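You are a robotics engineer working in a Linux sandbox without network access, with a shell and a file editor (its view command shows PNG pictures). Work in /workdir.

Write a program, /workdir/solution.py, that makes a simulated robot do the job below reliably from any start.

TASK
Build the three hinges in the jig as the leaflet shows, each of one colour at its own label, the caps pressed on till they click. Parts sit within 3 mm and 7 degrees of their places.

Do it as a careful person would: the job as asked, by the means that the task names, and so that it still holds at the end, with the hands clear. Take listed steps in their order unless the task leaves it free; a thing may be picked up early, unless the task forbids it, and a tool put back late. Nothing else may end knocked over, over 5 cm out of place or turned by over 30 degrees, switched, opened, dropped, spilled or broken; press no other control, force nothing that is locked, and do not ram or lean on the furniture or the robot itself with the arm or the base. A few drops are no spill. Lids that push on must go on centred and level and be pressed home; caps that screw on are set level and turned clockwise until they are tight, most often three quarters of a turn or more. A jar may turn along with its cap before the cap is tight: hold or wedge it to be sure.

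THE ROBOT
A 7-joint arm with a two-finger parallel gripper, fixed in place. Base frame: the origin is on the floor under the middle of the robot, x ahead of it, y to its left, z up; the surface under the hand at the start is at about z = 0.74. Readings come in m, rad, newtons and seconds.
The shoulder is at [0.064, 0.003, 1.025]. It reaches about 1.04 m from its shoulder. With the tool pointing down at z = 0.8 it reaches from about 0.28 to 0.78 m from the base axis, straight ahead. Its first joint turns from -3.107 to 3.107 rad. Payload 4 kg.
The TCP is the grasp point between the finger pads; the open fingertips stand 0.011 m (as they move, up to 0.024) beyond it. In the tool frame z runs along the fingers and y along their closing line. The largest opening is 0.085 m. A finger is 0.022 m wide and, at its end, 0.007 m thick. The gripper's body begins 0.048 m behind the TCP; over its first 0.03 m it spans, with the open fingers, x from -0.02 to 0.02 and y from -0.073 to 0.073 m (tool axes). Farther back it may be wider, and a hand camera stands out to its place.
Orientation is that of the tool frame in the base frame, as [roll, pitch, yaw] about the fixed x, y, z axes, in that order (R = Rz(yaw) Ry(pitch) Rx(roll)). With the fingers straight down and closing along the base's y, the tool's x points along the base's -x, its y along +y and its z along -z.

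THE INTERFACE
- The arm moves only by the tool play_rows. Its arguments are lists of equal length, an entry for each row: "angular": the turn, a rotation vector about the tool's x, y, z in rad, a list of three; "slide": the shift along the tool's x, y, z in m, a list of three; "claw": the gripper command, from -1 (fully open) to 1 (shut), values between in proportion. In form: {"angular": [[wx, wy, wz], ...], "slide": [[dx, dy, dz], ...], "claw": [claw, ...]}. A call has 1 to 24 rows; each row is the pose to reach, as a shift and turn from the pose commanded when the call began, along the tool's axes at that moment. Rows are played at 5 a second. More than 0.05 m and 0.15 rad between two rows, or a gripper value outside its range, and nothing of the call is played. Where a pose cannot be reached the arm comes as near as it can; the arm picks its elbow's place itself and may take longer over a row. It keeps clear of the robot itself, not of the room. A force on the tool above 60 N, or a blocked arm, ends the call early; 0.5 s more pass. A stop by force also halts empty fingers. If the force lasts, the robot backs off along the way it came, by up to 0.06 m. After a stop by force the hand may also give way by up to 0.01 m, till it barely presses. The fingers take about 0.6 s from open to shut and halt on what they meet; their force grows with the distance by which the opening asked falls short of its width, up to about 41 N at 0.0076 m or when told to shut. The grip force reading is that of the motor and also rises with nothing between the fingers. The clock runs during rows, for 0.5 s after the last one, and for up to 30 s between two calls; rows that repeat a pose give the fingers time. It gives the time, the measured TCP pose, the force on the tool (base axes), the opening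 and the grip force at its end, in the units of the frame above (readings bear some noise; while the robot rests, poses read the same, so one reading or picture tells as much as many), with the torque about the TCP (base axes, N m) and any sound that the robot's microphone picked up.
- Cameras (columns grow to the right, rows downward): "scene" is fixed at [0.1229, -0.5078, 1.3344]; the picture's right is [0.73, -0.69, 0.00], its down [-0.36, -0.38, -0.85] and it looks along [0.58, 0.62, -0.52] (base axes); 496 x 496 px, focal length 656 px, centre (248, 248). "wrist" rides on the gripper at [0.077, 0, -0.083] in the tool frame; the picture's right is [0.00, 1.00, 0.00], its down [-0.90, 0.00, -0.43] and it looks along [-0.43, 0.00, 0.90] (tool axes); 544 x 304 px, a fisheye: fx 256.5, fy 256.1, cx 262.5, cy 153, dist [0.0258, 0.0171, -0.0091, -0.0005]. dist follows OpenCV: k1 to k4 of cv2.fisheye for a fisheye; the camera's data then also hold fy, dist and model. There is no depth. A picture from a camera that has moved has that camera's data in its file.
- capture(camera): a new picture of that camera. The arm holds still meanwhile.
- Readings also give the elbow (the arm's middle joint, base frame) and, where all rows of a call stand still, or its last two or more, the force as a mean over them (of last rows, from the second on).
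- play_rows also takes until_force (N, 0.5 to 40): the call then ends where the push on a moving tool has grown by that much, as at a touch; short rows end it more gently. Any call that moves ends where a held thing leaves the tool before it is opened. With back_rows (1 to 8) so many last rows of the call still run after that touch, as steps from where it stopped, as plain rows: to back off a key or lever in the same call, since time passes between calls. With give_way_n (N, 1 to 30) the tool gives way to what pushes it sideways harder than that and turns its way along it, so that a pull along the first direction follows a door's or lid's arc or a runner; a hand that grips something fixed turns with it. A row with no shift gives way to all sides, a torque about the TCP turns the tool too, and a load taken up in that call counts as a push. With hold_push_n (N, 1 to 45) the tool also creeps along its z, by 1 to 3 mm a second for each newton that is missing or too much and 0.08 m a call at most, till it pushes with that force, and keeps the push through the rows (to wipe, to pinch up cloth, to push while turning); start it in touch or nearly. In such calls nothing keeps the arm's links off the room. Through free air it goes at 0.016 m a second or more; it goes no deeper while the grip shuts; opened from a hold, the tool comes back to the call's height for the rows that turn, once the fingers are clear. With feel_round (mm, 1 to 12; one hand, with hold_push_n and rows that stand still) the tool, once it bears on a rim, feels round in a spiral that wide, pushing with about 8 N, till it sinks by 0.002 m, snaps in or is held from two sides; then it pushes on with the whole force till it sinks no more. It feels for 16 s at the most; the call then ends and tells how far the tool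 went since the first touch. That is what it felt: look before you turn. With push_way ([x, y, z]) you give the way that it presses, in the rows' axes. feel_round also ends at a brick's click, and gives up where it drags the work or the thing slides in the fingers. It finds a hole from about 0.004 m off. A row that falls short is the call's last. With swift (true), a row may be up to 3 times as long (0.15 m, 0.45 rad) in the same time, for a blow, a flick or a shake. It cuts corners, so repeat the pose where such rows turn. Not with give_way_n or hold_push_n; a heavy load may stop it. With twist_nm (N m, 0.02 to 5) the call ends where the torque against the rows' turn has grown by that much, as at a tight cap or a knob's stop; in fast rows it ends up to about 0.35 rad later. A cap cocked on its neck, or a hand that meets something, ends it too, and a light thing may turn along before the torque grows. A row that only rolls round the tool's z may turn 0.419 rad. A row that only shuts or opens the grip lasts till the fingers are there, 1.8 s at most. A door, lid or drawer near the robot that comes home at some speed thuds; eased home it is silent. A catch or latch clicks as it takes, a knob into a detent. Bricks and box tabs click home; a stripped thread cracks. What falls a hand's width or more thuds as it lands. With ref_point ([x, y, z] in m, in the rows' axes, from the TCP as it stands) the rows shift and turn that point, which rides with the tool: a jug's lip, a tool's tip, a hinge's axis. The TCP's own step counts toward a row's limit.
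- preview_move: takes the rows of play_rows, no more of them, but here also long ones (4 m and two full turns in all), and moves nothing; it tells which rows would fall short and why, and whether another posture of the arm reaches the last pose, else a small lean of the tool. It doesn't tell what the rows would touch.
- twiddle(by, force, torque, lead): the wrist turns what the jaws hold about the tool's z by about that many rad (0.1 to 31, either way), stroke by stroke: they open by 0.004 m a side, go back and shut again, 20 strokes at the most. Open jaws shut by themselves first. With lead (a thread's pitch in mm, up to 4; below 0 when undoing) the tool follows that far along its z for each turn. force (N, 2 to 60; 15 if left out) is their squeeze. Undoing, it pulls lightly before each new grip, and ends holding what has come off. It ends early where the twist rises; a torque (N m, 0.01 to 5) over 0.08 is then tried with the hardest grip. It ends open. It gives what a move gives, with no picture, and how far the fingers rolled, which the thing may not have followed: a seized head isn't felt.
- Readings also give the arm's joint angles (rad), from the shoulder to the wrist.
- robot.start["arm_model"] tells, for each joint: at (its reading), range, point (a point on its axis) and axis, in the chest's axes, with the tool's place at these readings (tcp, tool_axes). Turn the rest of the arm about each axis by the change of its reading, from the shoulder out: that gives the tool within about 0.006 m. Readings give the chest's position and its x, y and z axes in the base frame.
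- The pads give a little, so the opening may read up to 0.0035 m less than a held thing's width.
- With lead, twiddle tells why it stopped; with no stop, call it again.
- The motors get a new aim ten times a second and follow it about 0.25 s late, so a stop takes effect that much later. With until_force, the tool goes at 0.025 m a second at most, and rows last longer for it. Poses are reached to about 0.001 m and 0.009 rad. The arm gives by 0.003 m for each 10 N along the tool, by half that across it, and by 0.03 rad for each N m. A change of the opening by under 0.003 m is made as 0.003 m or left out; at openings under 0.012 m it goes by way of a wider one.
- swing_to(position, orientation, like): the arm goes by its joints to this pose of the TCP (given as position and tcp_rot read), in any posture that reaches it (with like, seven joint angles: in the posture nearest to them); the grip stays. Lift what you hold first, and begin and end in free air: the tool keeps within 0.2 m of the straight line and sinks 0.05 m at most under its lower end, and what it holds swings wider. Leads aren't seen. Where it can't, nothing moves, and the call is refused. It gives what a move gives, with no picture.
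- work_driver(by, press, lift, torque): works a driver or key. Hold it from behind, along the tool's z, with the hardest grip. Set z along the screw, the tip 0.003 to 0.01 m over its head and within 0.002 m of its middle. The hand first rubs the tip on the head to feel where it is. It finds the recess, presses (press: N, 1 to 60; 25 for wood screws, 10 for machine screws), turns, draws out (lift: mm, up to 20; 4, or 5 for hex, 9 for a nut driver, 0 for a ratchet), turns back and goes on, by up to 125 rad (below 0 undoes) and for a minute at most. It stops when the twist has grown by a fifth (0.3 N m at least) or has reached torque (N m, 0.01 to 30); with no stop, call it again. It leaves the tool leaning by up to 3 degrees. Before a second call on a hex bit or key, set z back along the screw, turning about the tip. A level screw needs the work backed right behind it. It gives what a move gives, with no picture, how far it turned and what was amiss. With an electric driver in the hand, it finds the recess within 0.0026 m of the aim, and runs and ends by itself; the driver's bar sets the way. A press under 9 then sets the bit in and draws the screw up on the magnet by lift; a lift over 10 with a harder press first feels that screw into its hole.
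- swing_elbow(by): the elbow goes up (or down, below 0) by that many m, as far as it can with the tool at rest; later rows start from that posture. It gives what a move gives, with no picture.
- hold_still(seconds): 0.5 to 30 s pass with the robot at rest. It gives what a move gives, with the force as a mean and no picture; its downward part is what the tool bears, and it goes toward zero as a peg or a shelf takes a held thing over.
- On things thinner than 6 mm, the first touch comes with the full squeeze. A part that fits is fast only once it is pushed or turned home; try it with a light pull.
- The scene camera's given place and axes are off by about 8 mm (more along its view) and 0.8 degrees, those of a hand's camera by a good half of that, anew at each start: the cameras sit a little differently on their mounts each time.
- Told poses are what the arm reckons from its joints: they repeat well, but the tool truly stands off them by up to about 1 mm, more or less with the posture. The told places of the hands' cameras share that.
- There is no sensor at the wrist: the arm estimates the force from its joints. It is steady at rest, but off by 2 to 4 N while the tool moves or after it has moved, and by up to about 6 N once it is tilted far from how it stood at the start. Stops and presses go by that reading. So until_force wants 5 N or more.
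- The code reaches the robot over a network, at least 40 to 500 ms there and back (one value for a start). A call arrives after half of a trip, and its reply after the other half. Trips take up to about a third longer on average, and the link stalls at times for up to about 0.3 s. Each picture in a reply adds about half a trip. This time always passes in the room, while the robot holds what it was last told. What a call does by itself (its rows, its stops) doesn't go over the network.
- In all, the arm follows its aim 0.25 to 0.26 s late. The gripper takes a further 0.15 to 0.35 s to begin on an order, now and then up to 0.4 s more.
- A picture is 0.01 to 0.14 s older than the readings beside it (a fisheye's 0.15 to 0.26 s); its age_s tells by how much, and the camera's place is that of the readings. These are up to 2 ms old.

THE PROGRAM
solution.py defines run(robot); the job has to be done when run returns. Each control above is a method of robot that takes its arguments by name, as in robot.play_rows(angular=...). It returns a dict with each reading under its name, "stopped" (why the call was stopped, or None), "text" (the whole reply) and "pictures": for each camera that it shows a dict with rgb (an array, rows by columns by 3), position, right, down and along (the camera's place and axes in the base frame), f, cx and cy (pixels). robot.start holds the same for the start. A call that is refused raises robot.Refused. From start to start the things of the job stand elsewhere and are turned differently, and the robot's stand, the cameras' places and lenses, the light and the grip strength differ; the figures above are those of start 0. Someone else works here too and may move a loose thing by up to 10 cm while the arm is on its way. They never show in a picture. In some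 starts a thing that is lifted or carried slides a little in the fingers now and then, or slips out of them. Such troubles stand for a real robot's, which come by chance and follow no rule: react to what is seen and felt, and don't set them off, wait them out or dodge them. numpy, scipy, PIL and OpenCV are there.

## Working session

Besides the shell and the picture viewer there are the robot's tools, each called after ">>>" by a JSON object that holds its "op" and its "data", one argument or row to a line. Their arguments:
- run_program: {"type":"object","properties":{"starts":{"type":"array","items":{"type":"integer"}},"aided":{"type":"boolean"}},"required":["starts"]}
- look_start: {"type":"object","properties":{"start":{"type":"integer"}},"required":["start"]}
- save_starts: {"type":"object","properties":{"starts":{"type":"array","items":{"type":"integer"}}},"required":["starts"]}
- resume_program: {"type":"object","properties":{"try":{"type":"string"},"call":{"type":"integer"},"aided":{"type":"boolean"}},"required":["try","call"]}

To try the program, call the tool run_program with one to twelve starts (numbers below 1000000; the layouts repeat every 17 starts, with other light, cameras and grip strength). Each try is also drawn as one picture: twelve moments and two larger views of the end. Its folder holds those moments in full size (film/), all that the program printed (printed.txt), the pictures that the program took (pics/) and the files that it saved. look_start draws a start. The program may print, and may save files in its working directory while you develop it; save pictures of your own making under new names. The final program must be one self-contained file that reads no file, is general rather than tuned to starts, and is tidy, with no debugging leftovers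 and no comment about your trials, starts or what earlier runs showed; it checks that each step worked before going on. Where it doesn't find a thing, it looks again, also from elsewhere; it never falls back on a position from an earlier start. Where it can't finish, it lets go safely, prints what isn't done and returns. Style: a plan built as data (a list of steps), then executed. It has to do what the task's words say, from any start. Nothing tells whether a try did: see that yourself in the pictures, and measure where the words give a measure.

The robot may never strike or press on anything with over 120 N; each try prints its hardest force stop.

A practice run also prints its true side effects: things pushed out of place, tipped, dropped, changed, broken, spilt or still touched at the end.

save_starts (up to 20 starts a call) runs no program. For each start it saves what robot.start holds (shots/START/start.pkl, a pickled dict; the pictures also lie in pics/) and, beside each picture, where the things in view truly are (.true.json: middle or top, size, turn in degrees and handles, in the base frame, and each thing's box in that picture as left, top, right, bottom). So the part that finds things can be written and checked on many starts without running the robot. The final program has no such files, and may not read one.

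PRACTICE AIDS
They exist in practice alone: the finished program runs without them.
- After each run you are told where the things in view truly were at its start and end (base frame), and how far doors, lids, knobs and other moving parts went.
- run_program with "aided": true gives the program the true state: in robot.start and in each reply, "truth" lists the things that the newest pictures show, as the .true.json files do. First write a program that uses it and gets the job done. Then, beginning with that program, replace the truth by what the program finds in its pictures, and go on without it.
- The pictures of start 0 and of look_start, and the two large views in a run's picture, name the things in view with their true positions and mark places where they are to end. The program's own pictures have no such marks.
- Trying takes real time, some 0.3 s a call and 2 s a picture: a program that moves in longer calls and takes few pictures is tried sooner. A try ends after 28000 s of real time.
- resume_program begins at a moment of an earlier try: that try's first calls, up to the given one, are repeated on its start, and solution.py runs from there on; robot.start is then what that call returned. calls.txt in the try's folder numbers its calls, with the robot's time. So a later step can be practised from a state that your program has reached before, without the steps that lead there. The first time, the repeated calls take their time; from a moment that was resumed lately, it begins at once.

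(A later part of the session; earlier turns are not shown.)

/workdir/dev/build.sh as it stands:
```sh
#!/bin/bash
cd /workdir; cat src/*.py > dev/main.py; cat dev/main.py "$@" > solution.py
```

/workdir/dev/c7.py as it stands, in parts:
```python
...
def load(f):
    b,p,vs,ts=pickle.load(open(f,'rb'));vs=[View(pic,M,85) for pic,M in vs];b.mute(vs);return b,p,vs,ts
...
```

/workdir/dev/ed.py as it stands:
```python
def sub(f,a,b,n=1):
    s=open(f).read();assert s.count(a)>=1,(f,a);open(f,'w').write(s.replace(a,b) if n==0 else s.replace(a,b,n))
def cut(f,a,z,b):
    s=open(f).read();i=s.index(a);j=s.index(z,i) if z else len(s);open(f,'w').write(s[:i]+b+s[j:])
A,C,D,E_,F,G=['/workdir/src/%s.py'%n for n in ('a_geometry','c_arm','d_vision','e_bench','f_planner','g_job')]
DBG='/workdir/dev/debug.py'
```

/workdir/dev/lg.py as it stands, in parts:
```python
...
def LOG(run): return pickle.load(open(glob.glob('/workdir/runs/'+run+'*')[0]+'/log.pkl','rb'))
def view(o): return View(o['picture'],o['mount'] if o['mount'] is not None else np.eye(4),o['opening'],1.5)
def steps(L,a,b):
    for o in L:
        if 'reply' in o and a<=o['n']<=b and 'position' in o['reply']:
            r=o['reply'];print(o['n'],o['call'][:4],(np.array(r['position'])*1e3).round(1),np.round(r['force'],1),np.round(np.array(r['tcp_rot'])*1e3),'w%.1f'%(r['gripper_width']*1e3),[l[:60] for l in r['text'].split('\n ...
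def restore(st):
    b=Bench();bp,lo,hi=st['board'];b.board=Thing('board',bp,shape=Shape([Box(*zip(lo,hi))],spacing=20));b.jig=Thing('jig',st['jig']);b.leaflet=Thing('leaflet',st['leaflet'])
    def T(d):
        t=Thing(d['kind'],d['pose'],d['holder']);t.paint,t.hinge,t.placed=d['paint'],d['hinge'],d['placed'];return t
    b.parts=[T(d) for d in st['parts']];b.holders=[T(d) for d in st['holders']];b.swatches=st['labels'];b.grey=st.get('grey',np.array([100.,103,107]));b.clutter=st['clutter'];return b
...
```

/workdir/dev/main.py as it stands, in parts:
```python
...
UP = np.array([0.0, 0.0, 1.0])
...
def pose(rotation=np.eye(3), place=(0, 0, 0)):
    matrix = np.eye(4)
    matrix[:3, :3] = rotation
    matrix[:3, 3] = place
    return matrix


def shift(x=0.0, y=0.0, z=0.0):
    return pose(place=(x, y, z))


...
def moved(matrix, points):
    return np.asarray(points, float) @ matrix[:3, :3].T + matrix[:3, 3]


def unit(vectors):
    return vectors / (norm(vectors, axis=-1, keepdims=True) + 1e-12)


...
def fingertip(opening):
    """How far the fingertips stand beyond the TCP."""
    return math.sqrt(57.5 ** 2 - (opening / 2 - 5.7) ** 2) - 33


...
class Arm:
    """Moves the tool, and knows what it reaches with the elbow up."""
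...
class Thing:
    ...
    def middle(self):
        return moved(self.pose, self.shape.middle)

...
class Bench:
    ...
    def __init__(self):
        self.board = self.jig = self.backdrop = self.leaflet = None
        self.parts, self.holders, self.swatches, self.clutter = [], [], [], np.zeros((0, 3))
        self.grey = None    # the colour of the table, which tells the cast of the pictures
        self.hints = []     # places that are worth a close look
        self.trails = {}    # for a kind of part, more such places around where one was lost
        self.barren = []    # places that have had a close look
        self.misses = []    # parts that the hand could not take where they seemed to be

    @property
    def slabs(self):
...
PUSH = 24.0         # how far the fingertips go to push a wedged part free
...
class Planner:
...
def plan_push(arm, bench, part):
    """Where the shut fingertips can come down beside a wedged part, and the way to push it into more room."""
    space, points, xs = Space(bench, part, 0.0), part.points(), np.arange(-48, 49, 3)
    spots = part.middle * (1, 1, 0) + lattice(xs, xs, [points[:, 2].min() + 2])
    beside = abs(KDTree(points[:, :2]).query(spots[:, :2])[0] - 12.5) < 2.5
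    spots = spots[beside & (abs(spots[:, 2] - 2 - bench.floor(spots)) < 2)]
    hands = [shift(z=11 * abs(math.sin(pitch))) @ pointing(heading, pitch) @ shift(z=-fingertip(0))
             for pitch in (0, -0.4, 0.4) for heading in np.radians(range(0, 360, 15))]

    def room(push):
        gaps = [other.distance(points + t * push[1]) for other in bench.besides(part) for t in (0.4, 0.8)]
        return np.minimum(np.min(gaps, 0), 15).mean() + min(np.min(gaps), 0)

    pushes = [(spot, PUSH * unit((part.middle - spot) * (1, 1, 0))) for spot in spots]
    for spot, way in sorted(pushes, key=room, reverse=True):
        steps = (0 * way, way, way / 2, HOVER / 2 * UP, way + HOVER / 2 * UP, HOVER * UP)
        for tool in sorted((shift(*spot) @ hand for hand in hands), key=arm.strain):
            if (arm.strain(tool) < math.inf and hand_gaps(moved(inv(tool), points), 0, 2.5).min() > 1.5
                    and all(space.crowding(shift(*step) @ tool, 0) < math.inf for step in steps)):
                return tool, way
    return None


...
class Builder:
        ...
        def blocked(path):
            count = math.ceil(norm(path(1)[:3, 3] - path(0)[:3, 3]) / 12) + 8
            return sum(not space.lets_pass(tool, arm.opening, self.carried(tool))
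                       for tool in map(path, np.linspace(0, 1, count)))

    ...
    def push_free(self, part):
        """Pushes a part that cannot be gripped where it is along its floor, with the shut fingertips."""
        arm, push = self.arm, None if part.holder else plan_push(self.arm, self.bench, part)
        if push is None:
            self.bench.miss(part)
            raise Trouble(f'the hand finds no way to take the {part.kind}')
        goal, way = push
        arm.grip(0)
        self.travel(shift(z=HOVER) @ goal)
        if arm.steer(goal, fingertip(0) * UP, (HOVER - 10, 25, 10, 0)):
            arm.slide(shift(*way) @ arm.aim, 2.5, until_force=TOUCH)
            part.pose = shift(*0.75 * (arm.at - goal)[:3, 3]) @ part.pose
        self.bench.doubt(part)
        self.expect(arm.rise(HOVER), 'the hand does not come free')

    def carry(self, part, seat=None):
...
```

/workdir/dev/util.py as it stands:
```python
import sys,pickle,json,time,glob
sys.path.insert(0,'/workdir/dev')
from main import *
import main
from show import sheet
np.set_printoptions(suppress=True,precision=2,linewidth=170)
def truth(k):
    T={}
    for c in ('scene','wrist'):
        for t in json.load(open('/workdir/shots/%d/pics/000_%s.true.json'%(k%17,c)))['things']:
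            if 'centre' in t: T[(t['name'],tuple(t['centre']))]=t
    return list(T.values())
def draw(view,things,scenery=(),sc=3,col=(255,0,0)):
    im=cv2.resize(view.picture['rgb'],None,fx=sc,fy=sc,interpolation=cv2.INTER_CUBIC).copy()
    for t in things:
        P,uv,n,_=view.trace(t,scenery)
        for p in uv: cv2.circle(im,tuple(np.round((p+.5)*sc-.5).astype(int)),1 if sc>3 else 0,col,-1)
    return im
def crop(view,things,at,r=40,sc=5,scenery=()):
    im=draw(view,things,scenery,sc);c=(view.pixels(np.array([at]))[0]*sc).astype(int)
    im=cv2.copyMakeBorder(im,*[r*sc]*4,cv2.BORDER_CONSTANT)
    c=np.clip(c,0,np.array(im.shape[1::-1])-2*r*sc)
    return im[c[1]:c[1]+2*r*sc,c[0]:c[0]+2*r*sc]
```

>>> {"op": "run_program", "data": {
  "starts": [246,263,277,284],
  "aided": true
}}

```text
start 246: the program ran to its end; ended at 2192 s after 1130 calls; force stops 0; side effects: none; picture: runs/025_start246/film.png
truly, at the start (base frame, m): hinge jig middle [0.66, 0.05, 0.761], turned -95.0 degrees; square hinge leaf middle [0.697, 0.398, 0.768], turned -86.0 degrees; hinge pin middle [0.59, 0.24, 0.776], turned -90.0 degrees; bearing washer middle [0.59, 0.108, 0.761], turned -90.0 degrees; round hinge leaf middle [0.72, -0.166, 0.768], turned 26.0 degrees; square hinge leaf middle [0.548, 0.28, 0.768], turned -147.0 degrees; hinge pin middle [0.59, 0.198, 0.776], turned -90.0 degrees; bearing washer middle [0.59, 0.06, 0.761], turned -90.0 degrees; round hinge leaf middle [0.621, -0.192, 0.768], turned 93.0 degrees; square hinge leaf middle [0.797, 0.364, 0.768], turned -108.0 degrees; hinge pin middle [0.59, 0.156, 0.776], turned -90.0 degrees; bearing washer middle [0.59, 0.012, 0.761], turned -90.0 degrees; round hinge leaf middle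 [0.568, -0.182, 0.768], turned -126.0 degrees; hinge cap middle [0.59, -0.079, 0.762], turned -90.0 degrees; hinge cap middle [0.59, -0.122, 0.762], turned -90.0 degrees; hinge cap middle [0.59, -0.036, 0.762], turned -90.0 degrees
truly, at the end (base frame, m): hinge jig middle [0.66, 0.05, 0.761], turned -95.0 degrees; square hinge leaf middle [0.673, 0.136, 0.778], turned -95.0 degrees; round hinge leaf middle [0.676, 0.17, 0.819], turned 85.0 degrees; square hinge leaf middle [0.665, 0.036, 0.778], turned -95.0 degrees; bearing washer middle [0.675, 0.154, 0.798], turned -96.0 degrees; round hinge leaf middle [0.669, 0.07, 0.819], turned 85.0 degrees; square hinge leaf middle [0.657, -0.064, 0.778], turned -94.0 degrees; bearing washer middle [0.667, 0.054, 0.798], turned -128.0 degrees; round hinge leaf middle [0.661, -0.03, 0.819], turned 82.0 degrees; hinge cap middle [0.675, 0.155, 0.842], turned -139.0 degrees; hinge cap middle [0.667, 0.055, 0.842], turned 39.0 degrees; hinge cap middle [0.658, -0.045, 0.842], turned -95.0 degrees; hinge kit board middle [0.66, 0.08, 0.753], turned -90.0 degrees
put the pin on hinge 1: the pin slipped out of the hand
put the pin on hinge 1: the pin slipped out of the hand
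put the washer on hinge 1: the washer slipped out of the hand
put the washer on hinge 1: the washer slipped out of the hand
put the round leaf on hinge 1: the round leaf slipped out of the hand
put the round leaf on hinge 1: the round leaf slipped out of the hand
put the cap on hinge 2: the cap slipped out of the hand
put the cap on hinge 2: the fingers did not get hold of the cap
put the cap on hinge 2: the cap slipped out of the hand
The three hinges are built.

start 263: the program ran to its end; ended at 2011 s after 1072 calls; force stops 0; side effects: none; picture: runs/025_start263/film.png
truly, at the start (base frame, m): hinge jig middle [0.66, 0.05, 0.761], turned -95.0 degrees; square hinge leaf middle [0.697, 0.398, 0.768], turned -86.0 degrees; hinge pin middle [0.59, 0.24, 0.776], turned -90.0 degrees; bearing washer middle [0.59, 0.108, 0.761], turned -90.0 degrees; round hinge leaf middle [0.72, -0.166, 0.768], turned 26.0 degrees; square hinge leaf middle [0.548, 0.28, 0.768], turned -147.0 degrees; hinge pin middle [0.59, 0.198, 0.776], turned -90.0 degrees; bearing washer middle [0.59, 0.06, 0.761], turned -90.0 degrees; round hinge leaf middle [0.621, -0.192, 0.768], turned 93.0 degrees; square hinge leaf middle [0.797, 0.364, 0.768], turned -108.0 degrees; hinge pin middle [0.59, 0.156, 0.776], turned -90.0 degrees; bearing washer middle [0.59, 0.012, 0.761], turned -90.0 degrees; round hinge leaf middle [0.568, -0.182, 0.768], turned -126.0 degrees; hinge cap middle [0.59, -0.079, 0.762], turned -90.0 degrees; hinge cap middle [0.59, -0.122, 0.762], turned -90.0 degrees; hinge cap middle [0.59, -0.036, 0.762], turned -90.0 degrees
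truly, at the end (base frame, m): hinge jig middle [0.66, 0.05, 0.761], turned -95.0 degrees; square hinge leaf middle [0.673, 0.136, 0.778], turned -95.0 degrees; round hinge leaf middle [0.677, 0.169, 0.819], turned 85.0 degrees; square hinge leaf middle [0.665, 0.036, 0.778], turned -95.0 degrees; bearing washer middle [0.675, 0.154, 0.798], turned -64.0 degrees; round hinge leaf middle [0.668, 0.07, 0.819], turned 86.0 degrees; square hinge leaf middle [0.657, -0.063, 0.778], turned -95.0 degrees; round hinge leaf middle [0.66, -0.029, 0.819], turned 85.0 degrees; hinge cap middle [0.675, 0.154, 0.842], turned -140.0 degrees; hinge cap middle [0.666, 0.055, 0.842], turned -59.0 degrees; hinge cap middle [0.658, -0.044, 0.842], turned -105.0 degrees; hinge kit board middle [0.66, 0.08, 0.753], turned -90.0 degrees
put the pin on hinge 2: the pin slipped out of the hand
put the washer on hinge 1: the washer slipped out of the hand
put the round leaf on hinge 2: the round leaf slipped out of the hand
put the round leaf on hinge 2: the round leaf slipped out of the hand
put the cap on hinge 2: the cap slipped out of the hand
put the cap on hinge 2: the cap slipped out of the hand
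The three hinges are built.

start 277: the program ran to its end; ended at 3779 s after 1511 calls; force stops 0; side effects: none; picture: runs/025_start277/film.png
truly, at the start (base frame, m): hinge jig middle [0.556, 0.465, 0.761], turned 145.0 degrees; square hinge leaf middle [0.369, 0.641, 0.768], turned -86.0 degrees; hinge pin middle [0.389, 0.516, 0.776], turned -45.0 degrees; bearing washer middle [0.482, 0.423, 0.761], turned -45.0 degrees; round hinge leaf middle [0.872, 0.273, 0.768], turned 67.0 degrees; square hinge leaf middle [0.325, 0.443, 0.746], turned -63.0 degrees; hinge pin middle [0.418, 0.487, 0.776], turned -45.0 degrees; bearing washer middle [0.516, 0.389, 0.761], turned -45.0 degrees; round hinge leaf middle [0.779, 0.273, 0.768], turned 118.0 degrees; square hinge leaf middle [0.419, 0.688, 0.768], turned 53.0 degrees; hinge pin middle [0.448, 0.457, 0.776], turned -45.0 degrees; bearing washer middle [0.55, 0.355, 0.761], turned -45.0 degrees; round hinge leaf middle [0.703, 0.112, 0.768], turned -31.0 degrees; hinge cap middle [0.614, 0.291, 0.762], turned -45.0 degrees; hinge cap middle [0.696, 0.261, 0.759], turned -42.0 degrees; hinge cap middle [0.584, 0.321, 0.762], turned -45.0 degrees
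truly, at the end (base frame, m): hinge jig middle [0.556, 0.466, 0.761], turned 145.0 degrees; square hinge leaf middle [0.624, 0.412, 0.778], turned 146.0 degrees; bearing washer middle [0.474, 0.515, 0.798], turned -38.0 degrees; round hinge leaf middle [0.652, 0.393, 0.819], turned -35.0 degrees; square hinge leaf middle [0.542, 0.468, 0.778], turned 146.0 degrees; bearing washer middle [0.639, 0.402, 0.798], turned -49.0 degrees; round hinge leaf middle [0.57, 0.45, 0.819], turned -35.0 degrees; square hinge leaf middle [0.46, 0.525, 0.778], turned 146.0 degrees; bearing washer middle [0.557, 0.458, 0.798], turned -18.0 degrees; round hinge leaf middle [0.488, 0.507, 0.819], turned -34.0 degrees; hinge cap middle [0.639, 0.402, 0.842], turned 11.0 degrees; hinge cap middle [0.557, 0.458, 0.842], turned 108.0 degrees; hinge cap middle [0.475, 0.515, 0.842], turned -17.0 degrees; hinge kit board middle [0.551, 0.453, 0.753], turned -45.0 degrees
put the pin on hinge 2: the pin slipped out of the hand
put the pin on hinge 2: the pin could not be brought home
put the pin on hinge 2: the pin could not be brought home
put the pin on hinge 2: the pin could not be brought home
put the pin on hinge 2: the pin could not be brought home
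put the washer on hinge 1: the washer slipped out of the hand
put the washer on hinge 2: the washer slipped out of the hand
put the cap on hinge 2: the cap slipped out of the hand
put the cap on hinge 2: the cap slipped out of the hand
The three hinges are built.

start 284: the program ran to its end; ended at 1689 s after 819 calls; force stops 0; side effects: none; picture: runs/025_start284/film.png
truly, at the start (base frame, m): hinge jig middle [0.767, -0.017, 0.761], turned 110.0 degrees; square hinge leaf middle [0.712, 0.267, 0.768], turned -84.0 degrees; hinge pin middle [0.64, 0.19, 0.776], turned -90.0 degrees; bearing washer middle [0.64, 0.058, 0.761], turned -90.0 degrees; round hinge leaf middle [0.799, -0.237, 0.768], turned -168.0 degrees; square hinge leaf middle [0.623, 0.235, 0.768], turned -12.0 degrees; hinge pin middle [0.64, 0.148, 0.776], turned -90.0 degrees; bearing washer middle [0.64, 0.01, 0.761], turned -90.0 degrees; round hinge leaf middle [0.718, -0.305, 0.768], turned -65.0 degrees; square hinge leaf middle [0.829, 0.269, 0.768], turned 15.0 degrees; hinge pin middle [0.64, 0.106, 0.776], turned -90.0 degrees; bearing washer middle [0.64, -0.038, 0.761], turned -90.0 degrees; round hinge leaf middle [0.572, -0.315, 0.768], turned -79.0 degrees; hinge cap middle [0.64, -0.129, 0.762], turned -90.0 degrees; hinge cap middle [0.64, -0.172, 0.762], turned -90.0 degrees; hinge cap middle [0.64, -0.086, 0.762], turned -90.0 degrees
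truly, at the end (base frame, m): hinge jig middle [0.767, -0.017, 0.761], turned 110.0 degrees; square hinge leaf middle [0.791, -0.101, 0.778], turned 110.0 degrees; bearing washer middle [0.797, -0.118, 0.798], turned -100.0 degrees; round hinge leaf middle [0.803, -0.133, 0.819], turned -70.0 degrees; square hinge leaf middle [0.757, -0.007, 0.778], turned 110.0 degrees; bearing washer middle [0.763, -0.024, 0.798], turned -85.0 degrees; round hinge leaf middle [0.769, -0.038, 0.819], turned -70.0 degrees; square hinge leaf middle [0.724, 0.087, 0.778], turned 110.0 degrees; bearing washer middle [0.73, 0.07, 0.798], turned -51.0 degrees; round hinge leaf middle [0.735, 0.056, 0.819], turned -70.0 degrees; hinge cap middle [0.797, -0.119, 0.842], turned -39.0 degrees; hinge cap middle [0.764, -0.024, 0.842], turned -152.0 degrees; hinge cap middle [0.73, 0.07, 0.842], turned -69.0 degrees; hinge kit board middle [0.71, 0.03, 0.753], turned -90.0 degrees
put the washer on hinge 1: the washer slipped out of the hand
put the washer on hinge 1: the washer slipped out of the hand
put the round leaf on hinge 2: the round leaf slipped out of the hand
put the round leaf on hinge 2: the round leaf slipped out of the hand
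put the cap on hinge 2: the cap slipped out of the hand
The three hinges are built.
```

```bash
cd /workdir; ls runs | tail -5; sed -n '/===== pin 1/,/===== pin 2/p' runs/025_start277/trace.txt | grep -v "TROUBLE in \(carry\|lower\)" | cut -c1-150 | awk 'NR<60 || NR>130'; grep -h NUMERICAL runs/025_*/trace.txt
```

```text
024_start259
025_start246
025_start263
025_start277
025_start284
[318] ===== pin 1
[318] plan c0.4 g0.4 w8 r646 p-0 h60 -> r720 p0 h40 square leaf
[322] locate [ 0.27 -0.18 -0.  ] e0.67 off [-0.6  0.1  0.7] tilt 0/0
[328] picked w 8.2 grip change [-0.19  0.   -0.64  0.    0.    0.  ]
[331] FORCED DROP pin [473. 487. 878.]
[331] TROUBLE in mount_part the pin slipped out of the hand
[333] ===== pin 1
[346] recognise [473. 487. 784.] 6s []
[361] recognise [476. 441. 762.] 7s ['pin e0.44 off [-1.4 -0.5 -0.1] tilt 90/90']
[361] FORCED PUSH
[368]     touch [477.6 468.2 787.9]
[369] pushed pin from [476. 441. 754.] to [476. 441. 754.] off [-1.4 -0.5 -0.1] tilt 90/90
[385] recognise [476. 441. 762.] 7s ['pin e0.47 off [-1.2 -0.5 -0.1] tilt 90/90']
[392]     touch [478.6 468.6 789.8]
[393] pushed pin from [476. 441. 754.] to [476. 441. 754.] off [-1.2 -0.5 -0.1] tilt 90/90
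[408] recognise [476. 441. 762.] 7s ['pin e0.44 off [-1.3 -0.5 -0.1] tilt 90/90']
[415]     touch [477.6 468.2 787.6]
[416] pushed pin from [476. 440. 754.] to [476. 440. 754.] off [-1.3 -0.5 -0.1] tilt 90/90
[431] recognise [476. 440. 762.] 7s ['pin e0.50 off [-1.4 -0.5 -0.1] tilt 90/90']
[438]     touch [478.  468.1 788.1]
[439] pushed pin from [476. 440. 754.] to [476. 440. 754.] off [-1.4 -0.5 -0.1] tilt 90/90
[454] recognise [476. 440. 762.] 7s ['pin e0.48 off [-1.2 -0.5 -0.1] tilt 90/90']
[461]     touch [478.2 468.8 789.4]
[462] pushed pin from [476. 441. 754.] to [476. 441. 754.] off [-1.2 -0.5 -0.1] tilt 90/90
[462] TROUBLE in mount_part the pin could not be brought home
[464] ===== pin 1
[477] recognise [476. 441. 762.] 8s ['pin e0.48 off [-1.3 -0.4 -0.1] tilt 90/90']
[484]     touch [477.9 468.3 788.6]
[485] pushed pin from [476. 441. 754.] to [476. 441. 754.] off [-1.3 -0.4 -0.1] tilt 90/90
[500] recognise [476. 441. 762.] 7s ['pin e0.46 off [-1.1 -0.3 -0.1] tilt 90/90']
[507]     touch [478.1 467.8 787.9]
[508] pushed pin from [476. 441. 754.] to [476. 441. 754.] off [-1.1 -0.3 -0.1] tilt 90/90
[523] recognise [476. 441. 762.] 7s ['pin e0.46 off [-1.2 -0.5 -0.1] tilt 90/90']
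[530]     touch [477.5 468.1 787.4]
[531] pushed pin from [476. 441. 754.] to [476. 441. 754.] off [-1.2 -0.5 -0.1] tilt 90/90
[546] recognise [476. 441. 762.] 8s ['pin e0.48 off [-1.1 -0.5 -0.1] tilt 90/90']
[553]     touch [478.  468.2 787.6]
[554] pushed pin from [476. 441. 754.] to [476. 441. 754.] off [-1.1 -0.5 -0.1] tilt 90/90
[569] recognise [476. 441. 762.] 8s ['pin e0.45 off [-1.2 -0.3 -0.1] tilt 90/90']
[576]     touch [477.9 467.8 787.3]
[577] pushed pin from [476. 441. 754.] to [476. 441. 754.] off [-1.2 -0.3 -0.1] tilt 90/90
[577] TROUBLE in mount_part the pin could not be brought home
[579] ===== pin 1
[592] recognise [476. 441. 762.] 7s ['pin e0.48 off [-1.1 -0.3 -0.1] tilt 90/90']
[599]     touch [478.  468.8 788.5]
[600] pushed pin from [476. 441. 754.] to [476. 441. 754.] off [-1.1 -0.3 -0.1] tilt 90/90
[615] recognise [476. 441. 762.] 7s ['pin e0.45 off [-1.1 -0.4 -0.1] tilt 90/90']
[622]     touch [477.8 469.1 788.5]
[623] pushed pin from [476. 441. 754.] to [476. 441. 754.] off [-1.1 -0.4 -0.1] tilt 90/90
[638] recognise [476. 441. 762.] 8s ['pin e0.50 off [-1.1 -0.5 -0.1] tilt 90/90']
[645]     touch [478.2 468.2 787.8]
[646] pushed pin from [476. 441. 754.] to [476. 441. 754.] off [-1.1 -0.5 -0.1] tilt 90/90
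[661] recognise [476. 441. 762.] 8s ['pin e0.45 off [-1.  -0.3 -0.1] tilt 90/90']
[668]     touch [478.4 467.5 786.7]
[669] pushed pin from [476. 441. 754.] to [476. 441. 754.] off [-1.  -0.3 -0.1] tilt 90/90
[684] recognise [476. 441. 762.] 8s ['pin e0.44 off [-0.9 -0.4 -0.1] tilt 90/90']
[691]     touch [478.  468.3 787.9]
[692] pushed pin from [476. 441. 754.] to [476. 441. 754.] off [-0.9 -0.4 -0.1] tilt 90/90
[692] TROUBLE in mount_part the pin could not be brought home
```

```bash
cd /workdir; awk -F'[][]' '$2>=692 && $2<=900' runs/025_start277/trace.txt | grep -v "TROUBLE in \(carry\|lower\)" | cut -c1-150 | tail -32; dev/py - <<'E'
from lg import *
L=LOG('025_start277')
steps(L,362,369)
st=[o for o in L if o.get('tag')=='carry' and o['n']<=362][-1];b=restore(st['state'])
print([(t.kind,t.middle.round()) for t in b.holders+b.parts if norm(t.middle[:2]-[476,455])<90]); p=b.parts[st['part']];print(p.pose.round(2))
print(moved(inv(b.jig.pose),[[477.6,468.2,764]]))
vs=[view(o) for o in L if o.get('tag')=='look' and 346<o['n']<=361]
cv2.imwrite('/workdir/tmp/a.png',np.hstack([crop(v,[p],p.middle,66,3,b.scenery) for v in vs])[...,::-1])
E
```

```text
[794] host shift [0. 0. 0.] goal [462.04 246.95 772.89]
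[799] lowered: foot off [ 0.03  0.07 -0.64] force [-0.7 -1.4 -0.6] w 8.2
[815] recognise [432. 247. 752.] 5s ['pin e0.45 off [ 0.   1.2 -0.1] tilt 90/90']
[815] plan c3.1 g1.7 w8 r518 p-41 h0 -> r644 p49 h-45 pin holder
[820] locate [-0.  -0.4  0. ] e0.51 off [0.  0.8 0.3] tilt 90/90
[825]     touch [456.2 247.5 765.4]
[827] floor felt -0.5 at off [-0.39  0.93  0.61]
[829] picked w 8.2 grip change [-0.12  0.   -1.23  0.   -0.    0.  ]
[835] in hand foot [ 0.05  0.14 -2.09] turn [-1.23  3.38 -5.89] e0.53 off [-0.3  0.6  1.4] tilt 179/1
[835] host shift [ 0. -0.  0.] goal [403.13 501.51 795.95]
[840] lowered: foot off [-0.31  0.45  1.5 ] force [-2.2 -0.7  6. ] w 8.2
[842] TROUBLE in mount_part the pin could not be brought home
[844] ===== pin 1
[844] plan c0.4 g0.4 w8 r641 p-0 h105 -> r720 p0 h40 square leaf
[849] locate [-0.02 -0.05  0.  ] e0.57 off [-0.  -0.6  0.7] tilt 180/0
[855] picked w 8.2 grip change [-0.12  0.    0.15  0.    0.    0.  ]
[858] in hand foot [-0.76 -0.09 -0.08] turn [ 1.66 -1.08  0.05] e0.79 off [-0.8 -0.7  0.4] tilt 179/0
[858] host shift [0.2  0.17 0.  ] goal [556.74 458.13 826.56]
[863] lowered: foot off [ 0.17  0.04 -0.36] force [-0.1 -1.1  1.6] w 8.2
[867] seat True [-0.02  0.33 -0.    2.28 -4.42  0.17] e0.36 off [-1.5 -0.6  0.7] tilt 180/0
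[867] ===== pin 2
[867] plan c0.4 g0.4 w8 r640 p-0 h45 -> r699 p0 h55 square leaf
[871] locate [ 0.61  0.08 -0.  ] e0.65 off [-0.9 -0.   0.7] tilt 0/0
[877] picked w 8.2 grip change [-0.35  0.   -0.73  0.    0.    0.  ]
[880] in hand foot [-0.15 -0.02 -0.04] turn [0.73 1.1  0.  ] e0.74 off [-0.2 -0.9  0.7] tilt 0/0
[880] host shift [ 0.32 -0.05  0.  ] goal [473.88 514.6  827.07]
[885] lowered: foot off [ 0.17  0.02 -0.07] force [-0.9 -0.3  2.6] w 8.2
[889] seat True [-0.11 -0.23 -0.   -4.   -9.37  0.09] e0.53 off [-0.6 -0.   0.7] tilt 0/1
[889] ===== washer 0
[889] plan c0.8 g0.7 w18 r651 p8 h15 -> r751 p8 h40 pin
[893] locate [0.5  0.13 0.  ] e0.75 off [-0.   0.2  0.7] tilt 0/0
[899] picked w 17.9 grip change [ 0.33  0.   -0.07  0.    0.    0.  ]
362 play [471.5 440.1 837. ] [ 0.3 -0.7  0. ] [-3138.    85. -2993.] w0.0 
363 play [475.7 457.9 827.4] [-0.5 -0.4  0.1] [-2922.   117.   612.] w0.0 
364 play [478.1 468.9 833.5] [-0.5 -2.   0.1] [3136.  400. -527.] w0.0 
365 play [477.8 468.6 824.5] [-0.9 -1.1  0.5] [-3135.   398.  -520.] w0.0 
366 play [477.3 468.9 803.5] [-1.  -0.7 -0.2] [-3136.   398.  -520.] w0.0 
367 play [477.6 468.7 788.9] [-1.3 -0.3 -0.1] [-3135.   398.  -520.] w0.0 
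368 play [477.6 468.2 787.9] [-1.5 -2.4 -0.1] [-3135.   398.  -520.] w0.0 ['stopped in row 4: the force on the tool changed by as much a']
369 play [478.3 468.7 842.1] [ 0.1 -0.5 -0.6] [-3135.   398.  -520.] w0.0 
[('pin holder', array([418., 487., 758.])), ('pin', array([448., 457., 777.])), ('washer', array([516., 389., 758.])), ('washer', array([482., 423., 758.])), ('square leaf', array([541., 468., 778.])), ('square leaf', array([458., 525., 778.])), ('pin', array([476., 441., 754.]))]
[[ -0.     0.93  -0.36 485.13]
 [  0.    -0.36  -0.93 465.27]
 [ -1.    -0.     0.   754.13]
 [  0.     0.     0.     1.  ]]
[[65.27 41.92 13.77]]
```

View /workdir/tmp/a.png

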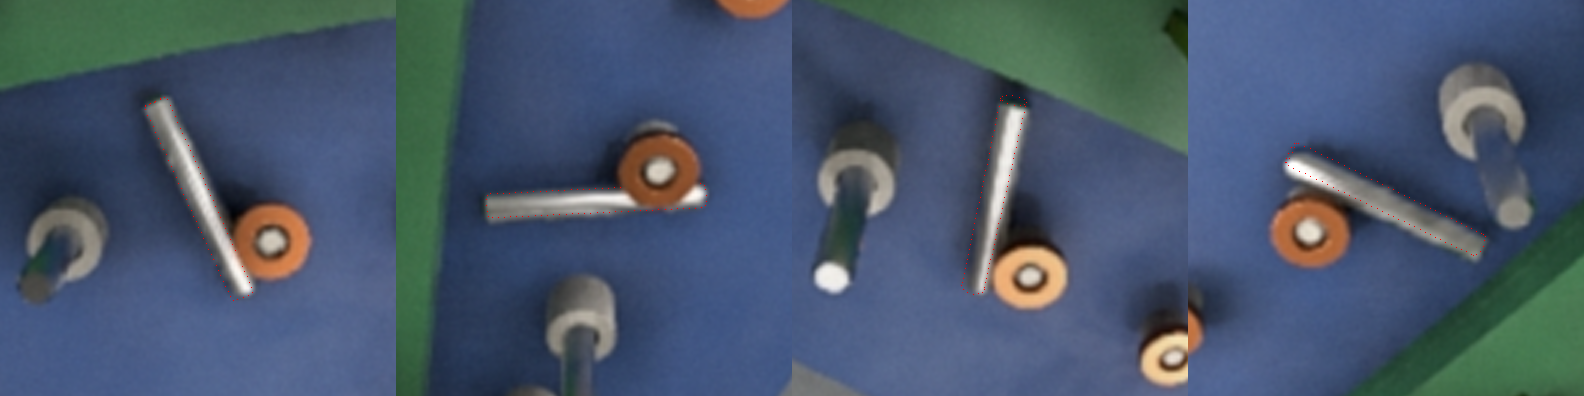

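```bash
cd /workdir && dev/py - <<'E'
from ed import *
sub(E_,"""        self.misses = []    # parts that the hand could not take where they seemed to be
""","""        self.misses = []    # parts that the hand could not take where they seemed to be
        self.blocked = []   # places where the fingertips could not come down
""")
sub(F,"""    pushes = [(spot, PUSH * unit((part.middle - spot) * (1, 1, 0))) for spot in spots]
""","""    pushes = [(spot, PUSH * unit((part.middle - spot) * (1, 1, 0))) for spot in spots
              if all(norm((spot - other)[:2]) > 10 for other in bench.blocked)]
""")
sub(G,"""            part.pose = shift(*0.75 * (arm.at - goal)[:3, 3]) @ part.pose
""","""            part.pose = shift(*0.75 * (arm.at - goal)[:3, 3]) @ part.pose
        else:
            self.bench.blocked.append(moved(goal, fingertip(0) * UP))
""")
E
bash dev/build.sh; dev/py - <<'E'
from lg import *
L=LOG('025_start277')
st=[o for o in L if o.get('tag')=='carry' and o['n']<=386][-1];b=restore(st['state']);p=b.parts[st['part']]
class R: start=pickle.load(open('/workdir/shots/5/start.pkl','rb'))
R.start['arm_model']=st['state']['model']
arm=Arm(R)
for i in range(4):
    r=plan_push(arm,b,p)
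    if r is None: print(None);break
    tip=moved(r[0],fingertip(0)*UP);print(tip.round(),r[1].round());b.blocked.append(tip)
E
cmp solution.py dev/main.py && wc -l solution.py; awk 'length>120{print FNR": "length}' solution.py; grep -n "truth\|open(\|pickle\|debug" solution.py; cp -r src tmp/src_026; cp solution.py tmp/final_026.py
```

```text
[470. 474. 757.] [  4. -24.   0.]
None
2061 solution.py
```

```bash
cd /workdir && dev/py - <<'E'
from ed import *
sub(F,"""    pushes = [(spot, PUSH * unit((part.middle - spot) * (1, 1, 0))) for spot in spots
              if all(norm((spot - other)[:2]) > 10 for other in bench.blocked)]
    for spot, way in sorted(pushes, key=room, reverse=True):
""","""    def times_blocked(push):
        return sum(norm((push[0] - other)[:2]) < 10 for other in bench.blocked)

    pushes = [(spot, PUSH * unit((part.middle - spot) * (1, 1, 0))) for spot in spots]
    for spot, way in sorted(pushes, key=lambda push: (times_blocked(push), -room(push))):
""")
E
bash dev/build.sh; dev/py - <<'E'
from lg import *
L=LOG('025_start277')
st=[o for o in L if o.get('tag')=='carry' and o['n']<=386][-1];b=restore(st['state']);p=b.parts[st['part']]
class R: start=pickle.load(open('/workdir/shots/5/start.pkl','rb'))
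R.start['arm_model']=st['state']['model']
arm=Arm(R)
for i in range(2):
    r=plan_push(arm,b,p)
    tip=moved(r[0],fingertip(0)*UP);print(tip.round(),r[1].round());b.blocked.append(tip)
E
awk -F'[][]' '$2>=750 && $2<=794' runs/025_start277/trace.txt | cut -c1-140; cmp solution.py dev/main.py && wc -l solution.py; cp src/* tmp/src_026/; cp solution.py tmp/final_026.py
```

```text
[470. 474. 757.] [  4. -24.   0.]
[470. 474. 757.] [  4. -24.   0.]
[753] recognise [476. 440. 762.] 7s ['pin e0.45 off [-1.3 -0.3 -0.1] tilt 90/90']
[762] pushed pin from [476. 441. 754.] to [479. 423. 755.] off [  2.4 -17.9   0.5] tilt 90/90
[777] recognise [479. 423. 762.] 7s ['pin e0.56 off [-1.2 -0.4  0.1] tilt 90/90']
[777] plan c8.0 g1.5 w8 r670 p0 h36 -> r517 p-0 h-0 None
[782] locate [ 0.5  -0.69 -0.  ] e0.40 off [-0.7 -1.1 -0.1] tilt 90/90
[787]     touch [498.6 448.3 774.1]
[789] floor felt -0.6 at off [-0.3   0.01 -0.23]
[791] picked w 8.2 grip change [-0.18  0.    0.33  0.    0.    0.  ]
[794] in hand foot [ 1.44 -0.37 20.33] turn [  1.68 249.24  -1.02] e0.47 off [ -0.3   0.9 -13.9] tilt 90/76
[794] host shift [0. 0. 0.] goal [462.04 246.95 772.89]
2063 solution.py
```

>>> {"op": "run_program", "data": {
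  "starts": [1004,1008,1010,1016,1019]
}}

```text
start 1004: the program ran to its end; ended at 704 s after 446 calls; force stops 0; side effects: none; picture: runs/026_start1004/film.png
truly, at the start (base frame, m): hinge jig middle [0.74, -0.07, 0.761], turned -90.0 degrees; square hinge leaf middle [0.682, 0.213, 0.768], turned 23.0 degrees; hinge pin middle [0.64, 0.09, 0.776], turned -90.0 degrees; bearing washer middle [0.64, -0.042, 0.761], turned -90.0 degrees; round hinge leaf middle [0.792, -0.31, 0.768], turned 149.0 degrees; square hinge leaf middle [0.585, 0.141, 0.768], turned -101.0 degrees; hinge pin middle [0.64, 0.048, 0.776], turned -90.0 degrees; bearing washer middle [0.64, -0.09, 0.761], turned -90.0 degrees; round hinge leaf middle [0.776, -0.384, 0.768], turned 16.0 degrees; square hinge leaf middle [0.804, 0.224, 0.768], turned -108.0 degrees; hinge pin middle [0.64, 0.006, 0.776], turned -90.0 degrees; bearing washer middle [0.64, -0.138, 0.761], turned -90.0 degrees; round hinge leaf middle [0.631, -0.33, 0.768], turned 88.0 degrees; hinge cap middle [0.64, -0.229, 0.762], turned -90.0 degrees; hinge cap middle [0.64, -0.272, 0.762], turned -90.0 degrees; hinge cap middle [0.64, -0.186, 0.762], turned -90.0 degrees
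truly, at the end (base frame, m): hinge jig middle [0.74, -0.07, 0.761], turned -90.0 degrees; square hinge leaf middle [0.746, 0.017, 0.778], turned -90.0 degrees; bearing washer middle [0.747, -0.165, 0.798], turned -105.0 degrees; round hinge leaf middle [0.747, 0.051, 0.819], turned 89.0 degrees; square hinge leaf middle [0.746, -0.083, 0.778], turned -90.0 degrees; bearing washer middle [0.746, 0.035, 0.798], turned -73.0 degrees; round hinge leaf middle [0.747, -0.049, 0.819], turned 88.0 degrees; square hinge leaf middle [0.746, -0.183, 0.778], turned -90.0 degrees; bearing washer middle [0.747, -0.065, 0.798], turned -43.0 degrees; round hinge leaf middle [0.747, -0.15, 0.819], turned 89.0 degrees; hinge cap middle [0.747, 0.036, 0.842], turned -30.0 degrees; hinge cap middle [0.747, -0.065, 0.842], turned -60.0 degrees; hinge cap middle [0.747, -0.165, 0.842], turned -89.0 degrees; hinge kit board middle [0.71, -0.07, 0.753], turned -90.0 degrees
The three hinges are built.

start 1008: the program ran to its end; ended at 1279 s after 611 calls; force stops 0; side effects: none; picture: runs/026_start1008/film.png
truly, at the start (base frame, m): hinge jig middle [0.556, 0.465, 0.761], turned 145.0 degrees; square hinge leaf middle [0.369, 0.641, 0.768], turned -86.0 degrees; hinge pin middle [0.389, 0.516, 0.776], turned -45.0 degrees; bearing washer middle [0.482, 0.423, 0.761], turned -45.0 degrees; round hinge leaf middle [0.872, 0.273, 0.768], turned 67.0 degrees; square hinge leaf middle [0.325, 0.443, 0.746], turned -63.0 degrees; hinge pin middle [0.418, 0.487, 0.776], turned -45.0 degrees; bearing washer middle [0.516, 0.389, 0.761], turned -45.0 degrees; round hinge leaf middle [0.779, 0.273, 0.768], turned 118.0 degrees; square hinge leaf middle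 [0.419, 0.688, 0.768], turned 53.0 degrees; hinge pin middle [0.448, 0.457, 0.776], turned -45.0 degrees; bearing washer middle [0.55, 0.355, 0.761], turned -45.0 degrees; round hinge leaf middle [0.703, 0.112, 0.768], turned -31.0 degrees; hinge cap middle [0.614, 0.291, 0.762], turned -45.0 degrees; hinge cap middle [0.696, 0.261, 0.759], turned -42.0 degrees; hinge cap middle [0.584, 0.321, 0.762], turned -45.0 degrees
truly, at the end (base frame, m): hinge jig middle [0.556, 0.466, 0.761], turned 145.0 degrees; square hinge leaf middle [0.624, 0.411, 0.778], turned 146.0 degrees; bearing washer middle [0.474, 0.515, 0.798], turned -34.0 degrees; round hinge leaf middle [0.652, 0.393, 0.819], turned -34.0 degrees; square hinge leaf middle [0.542, 0.468, 0.778], turned 146.0 degrees; bearing washer middle [0.639, 0.401, 0.798], turned -44.0 degrees; round hinge leaf middle [0.57, 0.449, 0.819], turned -35.0 degrees; square hinge leaf middle [0.459, 0.525, 0.778], turned 146.0 degrees; bearing washer middle [0.557, 0.458, 0.798], turned -1.0 degrees; round hinge leaf middle [0.488, 0.506, 0.819], turned -35.0 degrees; hinge cap middle [0.639, 0.402, 0.842], turned 11.0 degrees; hinge cap middle [0.557, 0.458, 0.842], turned -57.0 degrees; hinge cap middle [0.475, 0.515, 0.842], turned -19.0 degrees; hinge kit board middle [0.551, 0.453, 0.753], turned -45.0 degrees
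The three hinges are built.

start 1010: the program ran to its end; ended at 1255 s after 595 calls; force stops 0; side effects: none; picture: runs/026_start1010/film.png
truly, at the start (base frame, m): hinge jig middle [0.69, 0.03, 0.761], turned -90.0 degrees; square hinge leaf middle [0.656, 0.311, 0.768], turned 169.0 degrees; hinge pin middle [0.59, 0.19, 0.776], turned -90.0 degrees; bearing washer middle [0.59, 0.058, 0.761], turned -90.0 degrees; round hinge leaf middle [0.79, -0.243, 0.768], turned 35.0 degrees; square hinge leaf middle [0.499, 0.258, 0.746], turned -90.0 degrees; hinge pin middle [0.59, 0.148, 0.776], turned -90.0 degrees; bearing washer middle [0.59, 0.01, 0.761], turned -90.0 degrees; round hinge leaf middle [0.646, -0.314, 0.768], turned 172.0 degrees; square hinge leaf middle [0.79, 0.27, 0.768], turned 0.0 degrees; hinge pin middle [0.59, 0.106, 0.776], turned -90.0 degrees; bearing washer middle [0.59, -0.038, 0.761], turned -90.0 degrees; round hinge leaf middle [0.556, -0.305, 0.768], turned -86.0 degrees; hinge cap middle [0.59, -0.129, 0.762], turned -90.0 degrees; hinge cap middle [0.585, -0.212, 0.759], turned -178.0 degrees; hinge cap middle [0.59, -0.086, 0.762], turned -90.0 degrees
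truly, at the end (base frame, m): hinge jig middle [0.69, 0.03, 0.761], turned -90.0 degrees; square hinge leaf middle [0.696, 0.117, 0.778], turned -90.0 degrees; bearing washer middle [0.696, 0.035, 0.798], turned -88.0 degrees; round hinge leaf middle [0.697, 0.151, 0.819], turned 90.0 degrees; square hinge leaf middle [0.696, 0.017, 0.778], turned -90.0 degrees; bearing washer middle [0.696, 0.135, 0.798], turned -76.0 degrees; round hinge leaf middle [0.697, 0.051, 0.819], turned 90.0 degrees; square hinge leaf middle [0.696, -0.083, 0.778], turned -90.0 degrees; bearing washer middle [0.697, -0.064, 0.798], turned -43.0 degrees; round hinge leaf middle [0.697, -0.049, 0.819], turned 90.0 degrees; hinge cap middle [0.697, 0.135, 0.842], turned -14.0 degrees; hinge cap middle [0.697, 0.035, 0.842], turned -101.0 degrees; hinge cap middle [0.697, -0.064, 0.842], turned -73.0 degrees; hinge kit board middle [0.66, 0.03, 0.753], turned -90.0 degrees
The three hinges are built.

start 1016: the program ran to its end; ended at 893 s after 524 calls; force stops 0; side effects: none; picture: runs/026_start1016/film.png
truly, at the start (base frame, m): hinge jig middle [0.69, -0.07, 0.761], turned -90.0 degrees; square hinge leaf middle [0.673, 0.205, 0.768], turned -28.0 degrees; hinge pin middle [0.59, 0.09, 0.776], turned -90.0 degrees; bearing washer middle [0.59, -0.042, 0.761], turned -90.0 degrees; round hinge leaf middle [0.785, -0.365, 0.768], turned 72.0 degrees; square hinge leaf middle [0.508, 0.159, 0.765], turned -178.0 degrees; hinge pin middle [0.59, 0.048, 0.776], turned -90.0 degrees; bearing washer middle [0.59, -0.09, 0.761], turned -90.0 degrees; round hinge leaf middle [0.708, -0.412, 0.768], turned 21.0 degrees; square hinge leaf middle [0.764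, 0.221, 0.768], turned 130.0 degrees; hinge pin middle [0.59, 0.006, 0.776], turned -90.0 degrees; bearing washer middle [0.59, -0.138, 0.761], turned -90.0 degrees; round hinge leaf middle [0.563, -0.406, 0.768], turned -112.0 degrees; hinge cap middle [0.59, -0.229, 0.762], turned -90.0 degrees; hinge cap middle [0.59, -0.272, 0.762], turned -90.0 degrees; hinge cap middle [0.59, -0.186, 0.762], turned -90.0 degrees
truly, at the end (base frame, m): hinge jig middle [0.69, -0.07, 0.761], turned -90.0 degrees; square hinge leaf middle [0.696, 0.017, 0.778], turned -90.0 degrees; bearing washer middle [0.697, -0.165, 0.798], turned -105.0 degrees; round hinge leaf middle [0.696, 0.051, 0.819], turned 90.0 degrees; square hinge leaf middle [0.696, -0.083, 0.778], turned -90.0 degrees; bearing washer middle [0.696, 0.035, 0.798], turned -71.0 degrees; round hinge leaf middle [0.697, -0.049, 0.819], turned 90.0 degrees; square hinge leaf middle [0.696, -0.183, 0.778], turned -90.0 degrees; bearing washer middle [0.696, -0.065, 0.798], turned -43.0 degrees; round hinge leaf middle [0.697, -0.15, 0.819], turned 90.0 degrees; hinge cap middle [0.696, 0.035, 0.842], turned -29.0 degrees; hinge cap middle [0.697, -0.065, 0.842], turned -61.0 degrees; hinge cap middle [0.697, -0.165, 0.842], turned -89.0 degrees; hinge kit board middle [0.66, -0.07, 0.753], turned -90.0 degrees
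put the square leaf on hinge 2: the square leaf slipped out of the hand
The three hinges are built.

start 1019: the program ran to its end; ended at 972 s after 547 calls; force stops 0; side effects: none; picture: runs/026_start1019/film.png
truly, at the start (base frame, m): hinge jig middle [0.668, 0.006, 0.761], turned -70.0 degrees; square hinge leaf middle [0.576, 0.259, 0.768], turned 109.0 degrees; hinge pin middle [0.54, 0.19, 0.776], turned -90.0 degrees; bearing washer middle [0.54, 0.058, 0.761], turned -90.0 degrees; round hinge leaf middle [0.692, -0.23, 0.768], turned 82.0 degrees; square hinge leaf middle [0.466, 0.26, 0.752], turned 19.0 degrees; hinge pin middle [0.54, 0.148, 0.776], turned -90.0 degrees; bearing washer middle [0.54, 0.01, 0.761], turned -90.0 degrees; round hinge leaf middle [0.661, -0.332, 0.768], turned 165.0 degrees; square hinge leaf middle [0.691, 0.276, 0.768], turned -11.0 degrees; hinge pin middle [0.54, 0.106, 0.776], turned -90.0 degrees; bearing washer middle [0.54, -0.038, 0.761], turned -90.0 degrees; round hinge leaf middle [0.501, -0.267, 0.768], turned 113.0 degrees; hinge cap middle [0.54, -0.129, 0.762], turned -90.0 degrees; hinge cap middle [0.563, -0.207, 0.759], turned 19.0 degrees; hinge cap middle [0.54, -0.086, 0.762], turned -90.0 degrees
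truly, at the end (base frame, m): hinge jig middle [0.668, 0.006, 0.761], turned -70.0 degrees; square hinge leaf middle [0.644, 0.09, 0.778], turned -70.0 degrees; bearing washer middle [0.707, -0.081, 0.798], turned -100.0 degrees; round hinge leaf middle [0.632, 0.122, 0.819], turned 110.0 degrees; square hinge leaf middle [0.678, -0.004, 0.778], turned -71.0 degrees; bearing washer middle [0.672, 0.013, 0.798], turned -85.0 degrees; round hinge leaf middle [0.668, 0.027, 0.819], turned 110.0 degrees; square hinge leaf middle [0.713, -0.098, 0.778], turned -70.0 degrees; round hinge leaf middle [0.701, -0.067, 0.819], turned 110.0 degrees; hinge cap middle [0.637, 0.107, 0.842], turned -24.0 degrees; hinge cap middle [0.673, 0.013, 0.842], turned -95.0 degrees; hinge cap middle [0.707, -0.081, 0.842], turned -84.0 degrees; hinge kit board middle [0.61, 0.03, 0.753], turned -90.0 degrees; hinge leaflet middle [0.878, 0.037, 0.873], turned -89.0 degrees
The three hinges are built.
```

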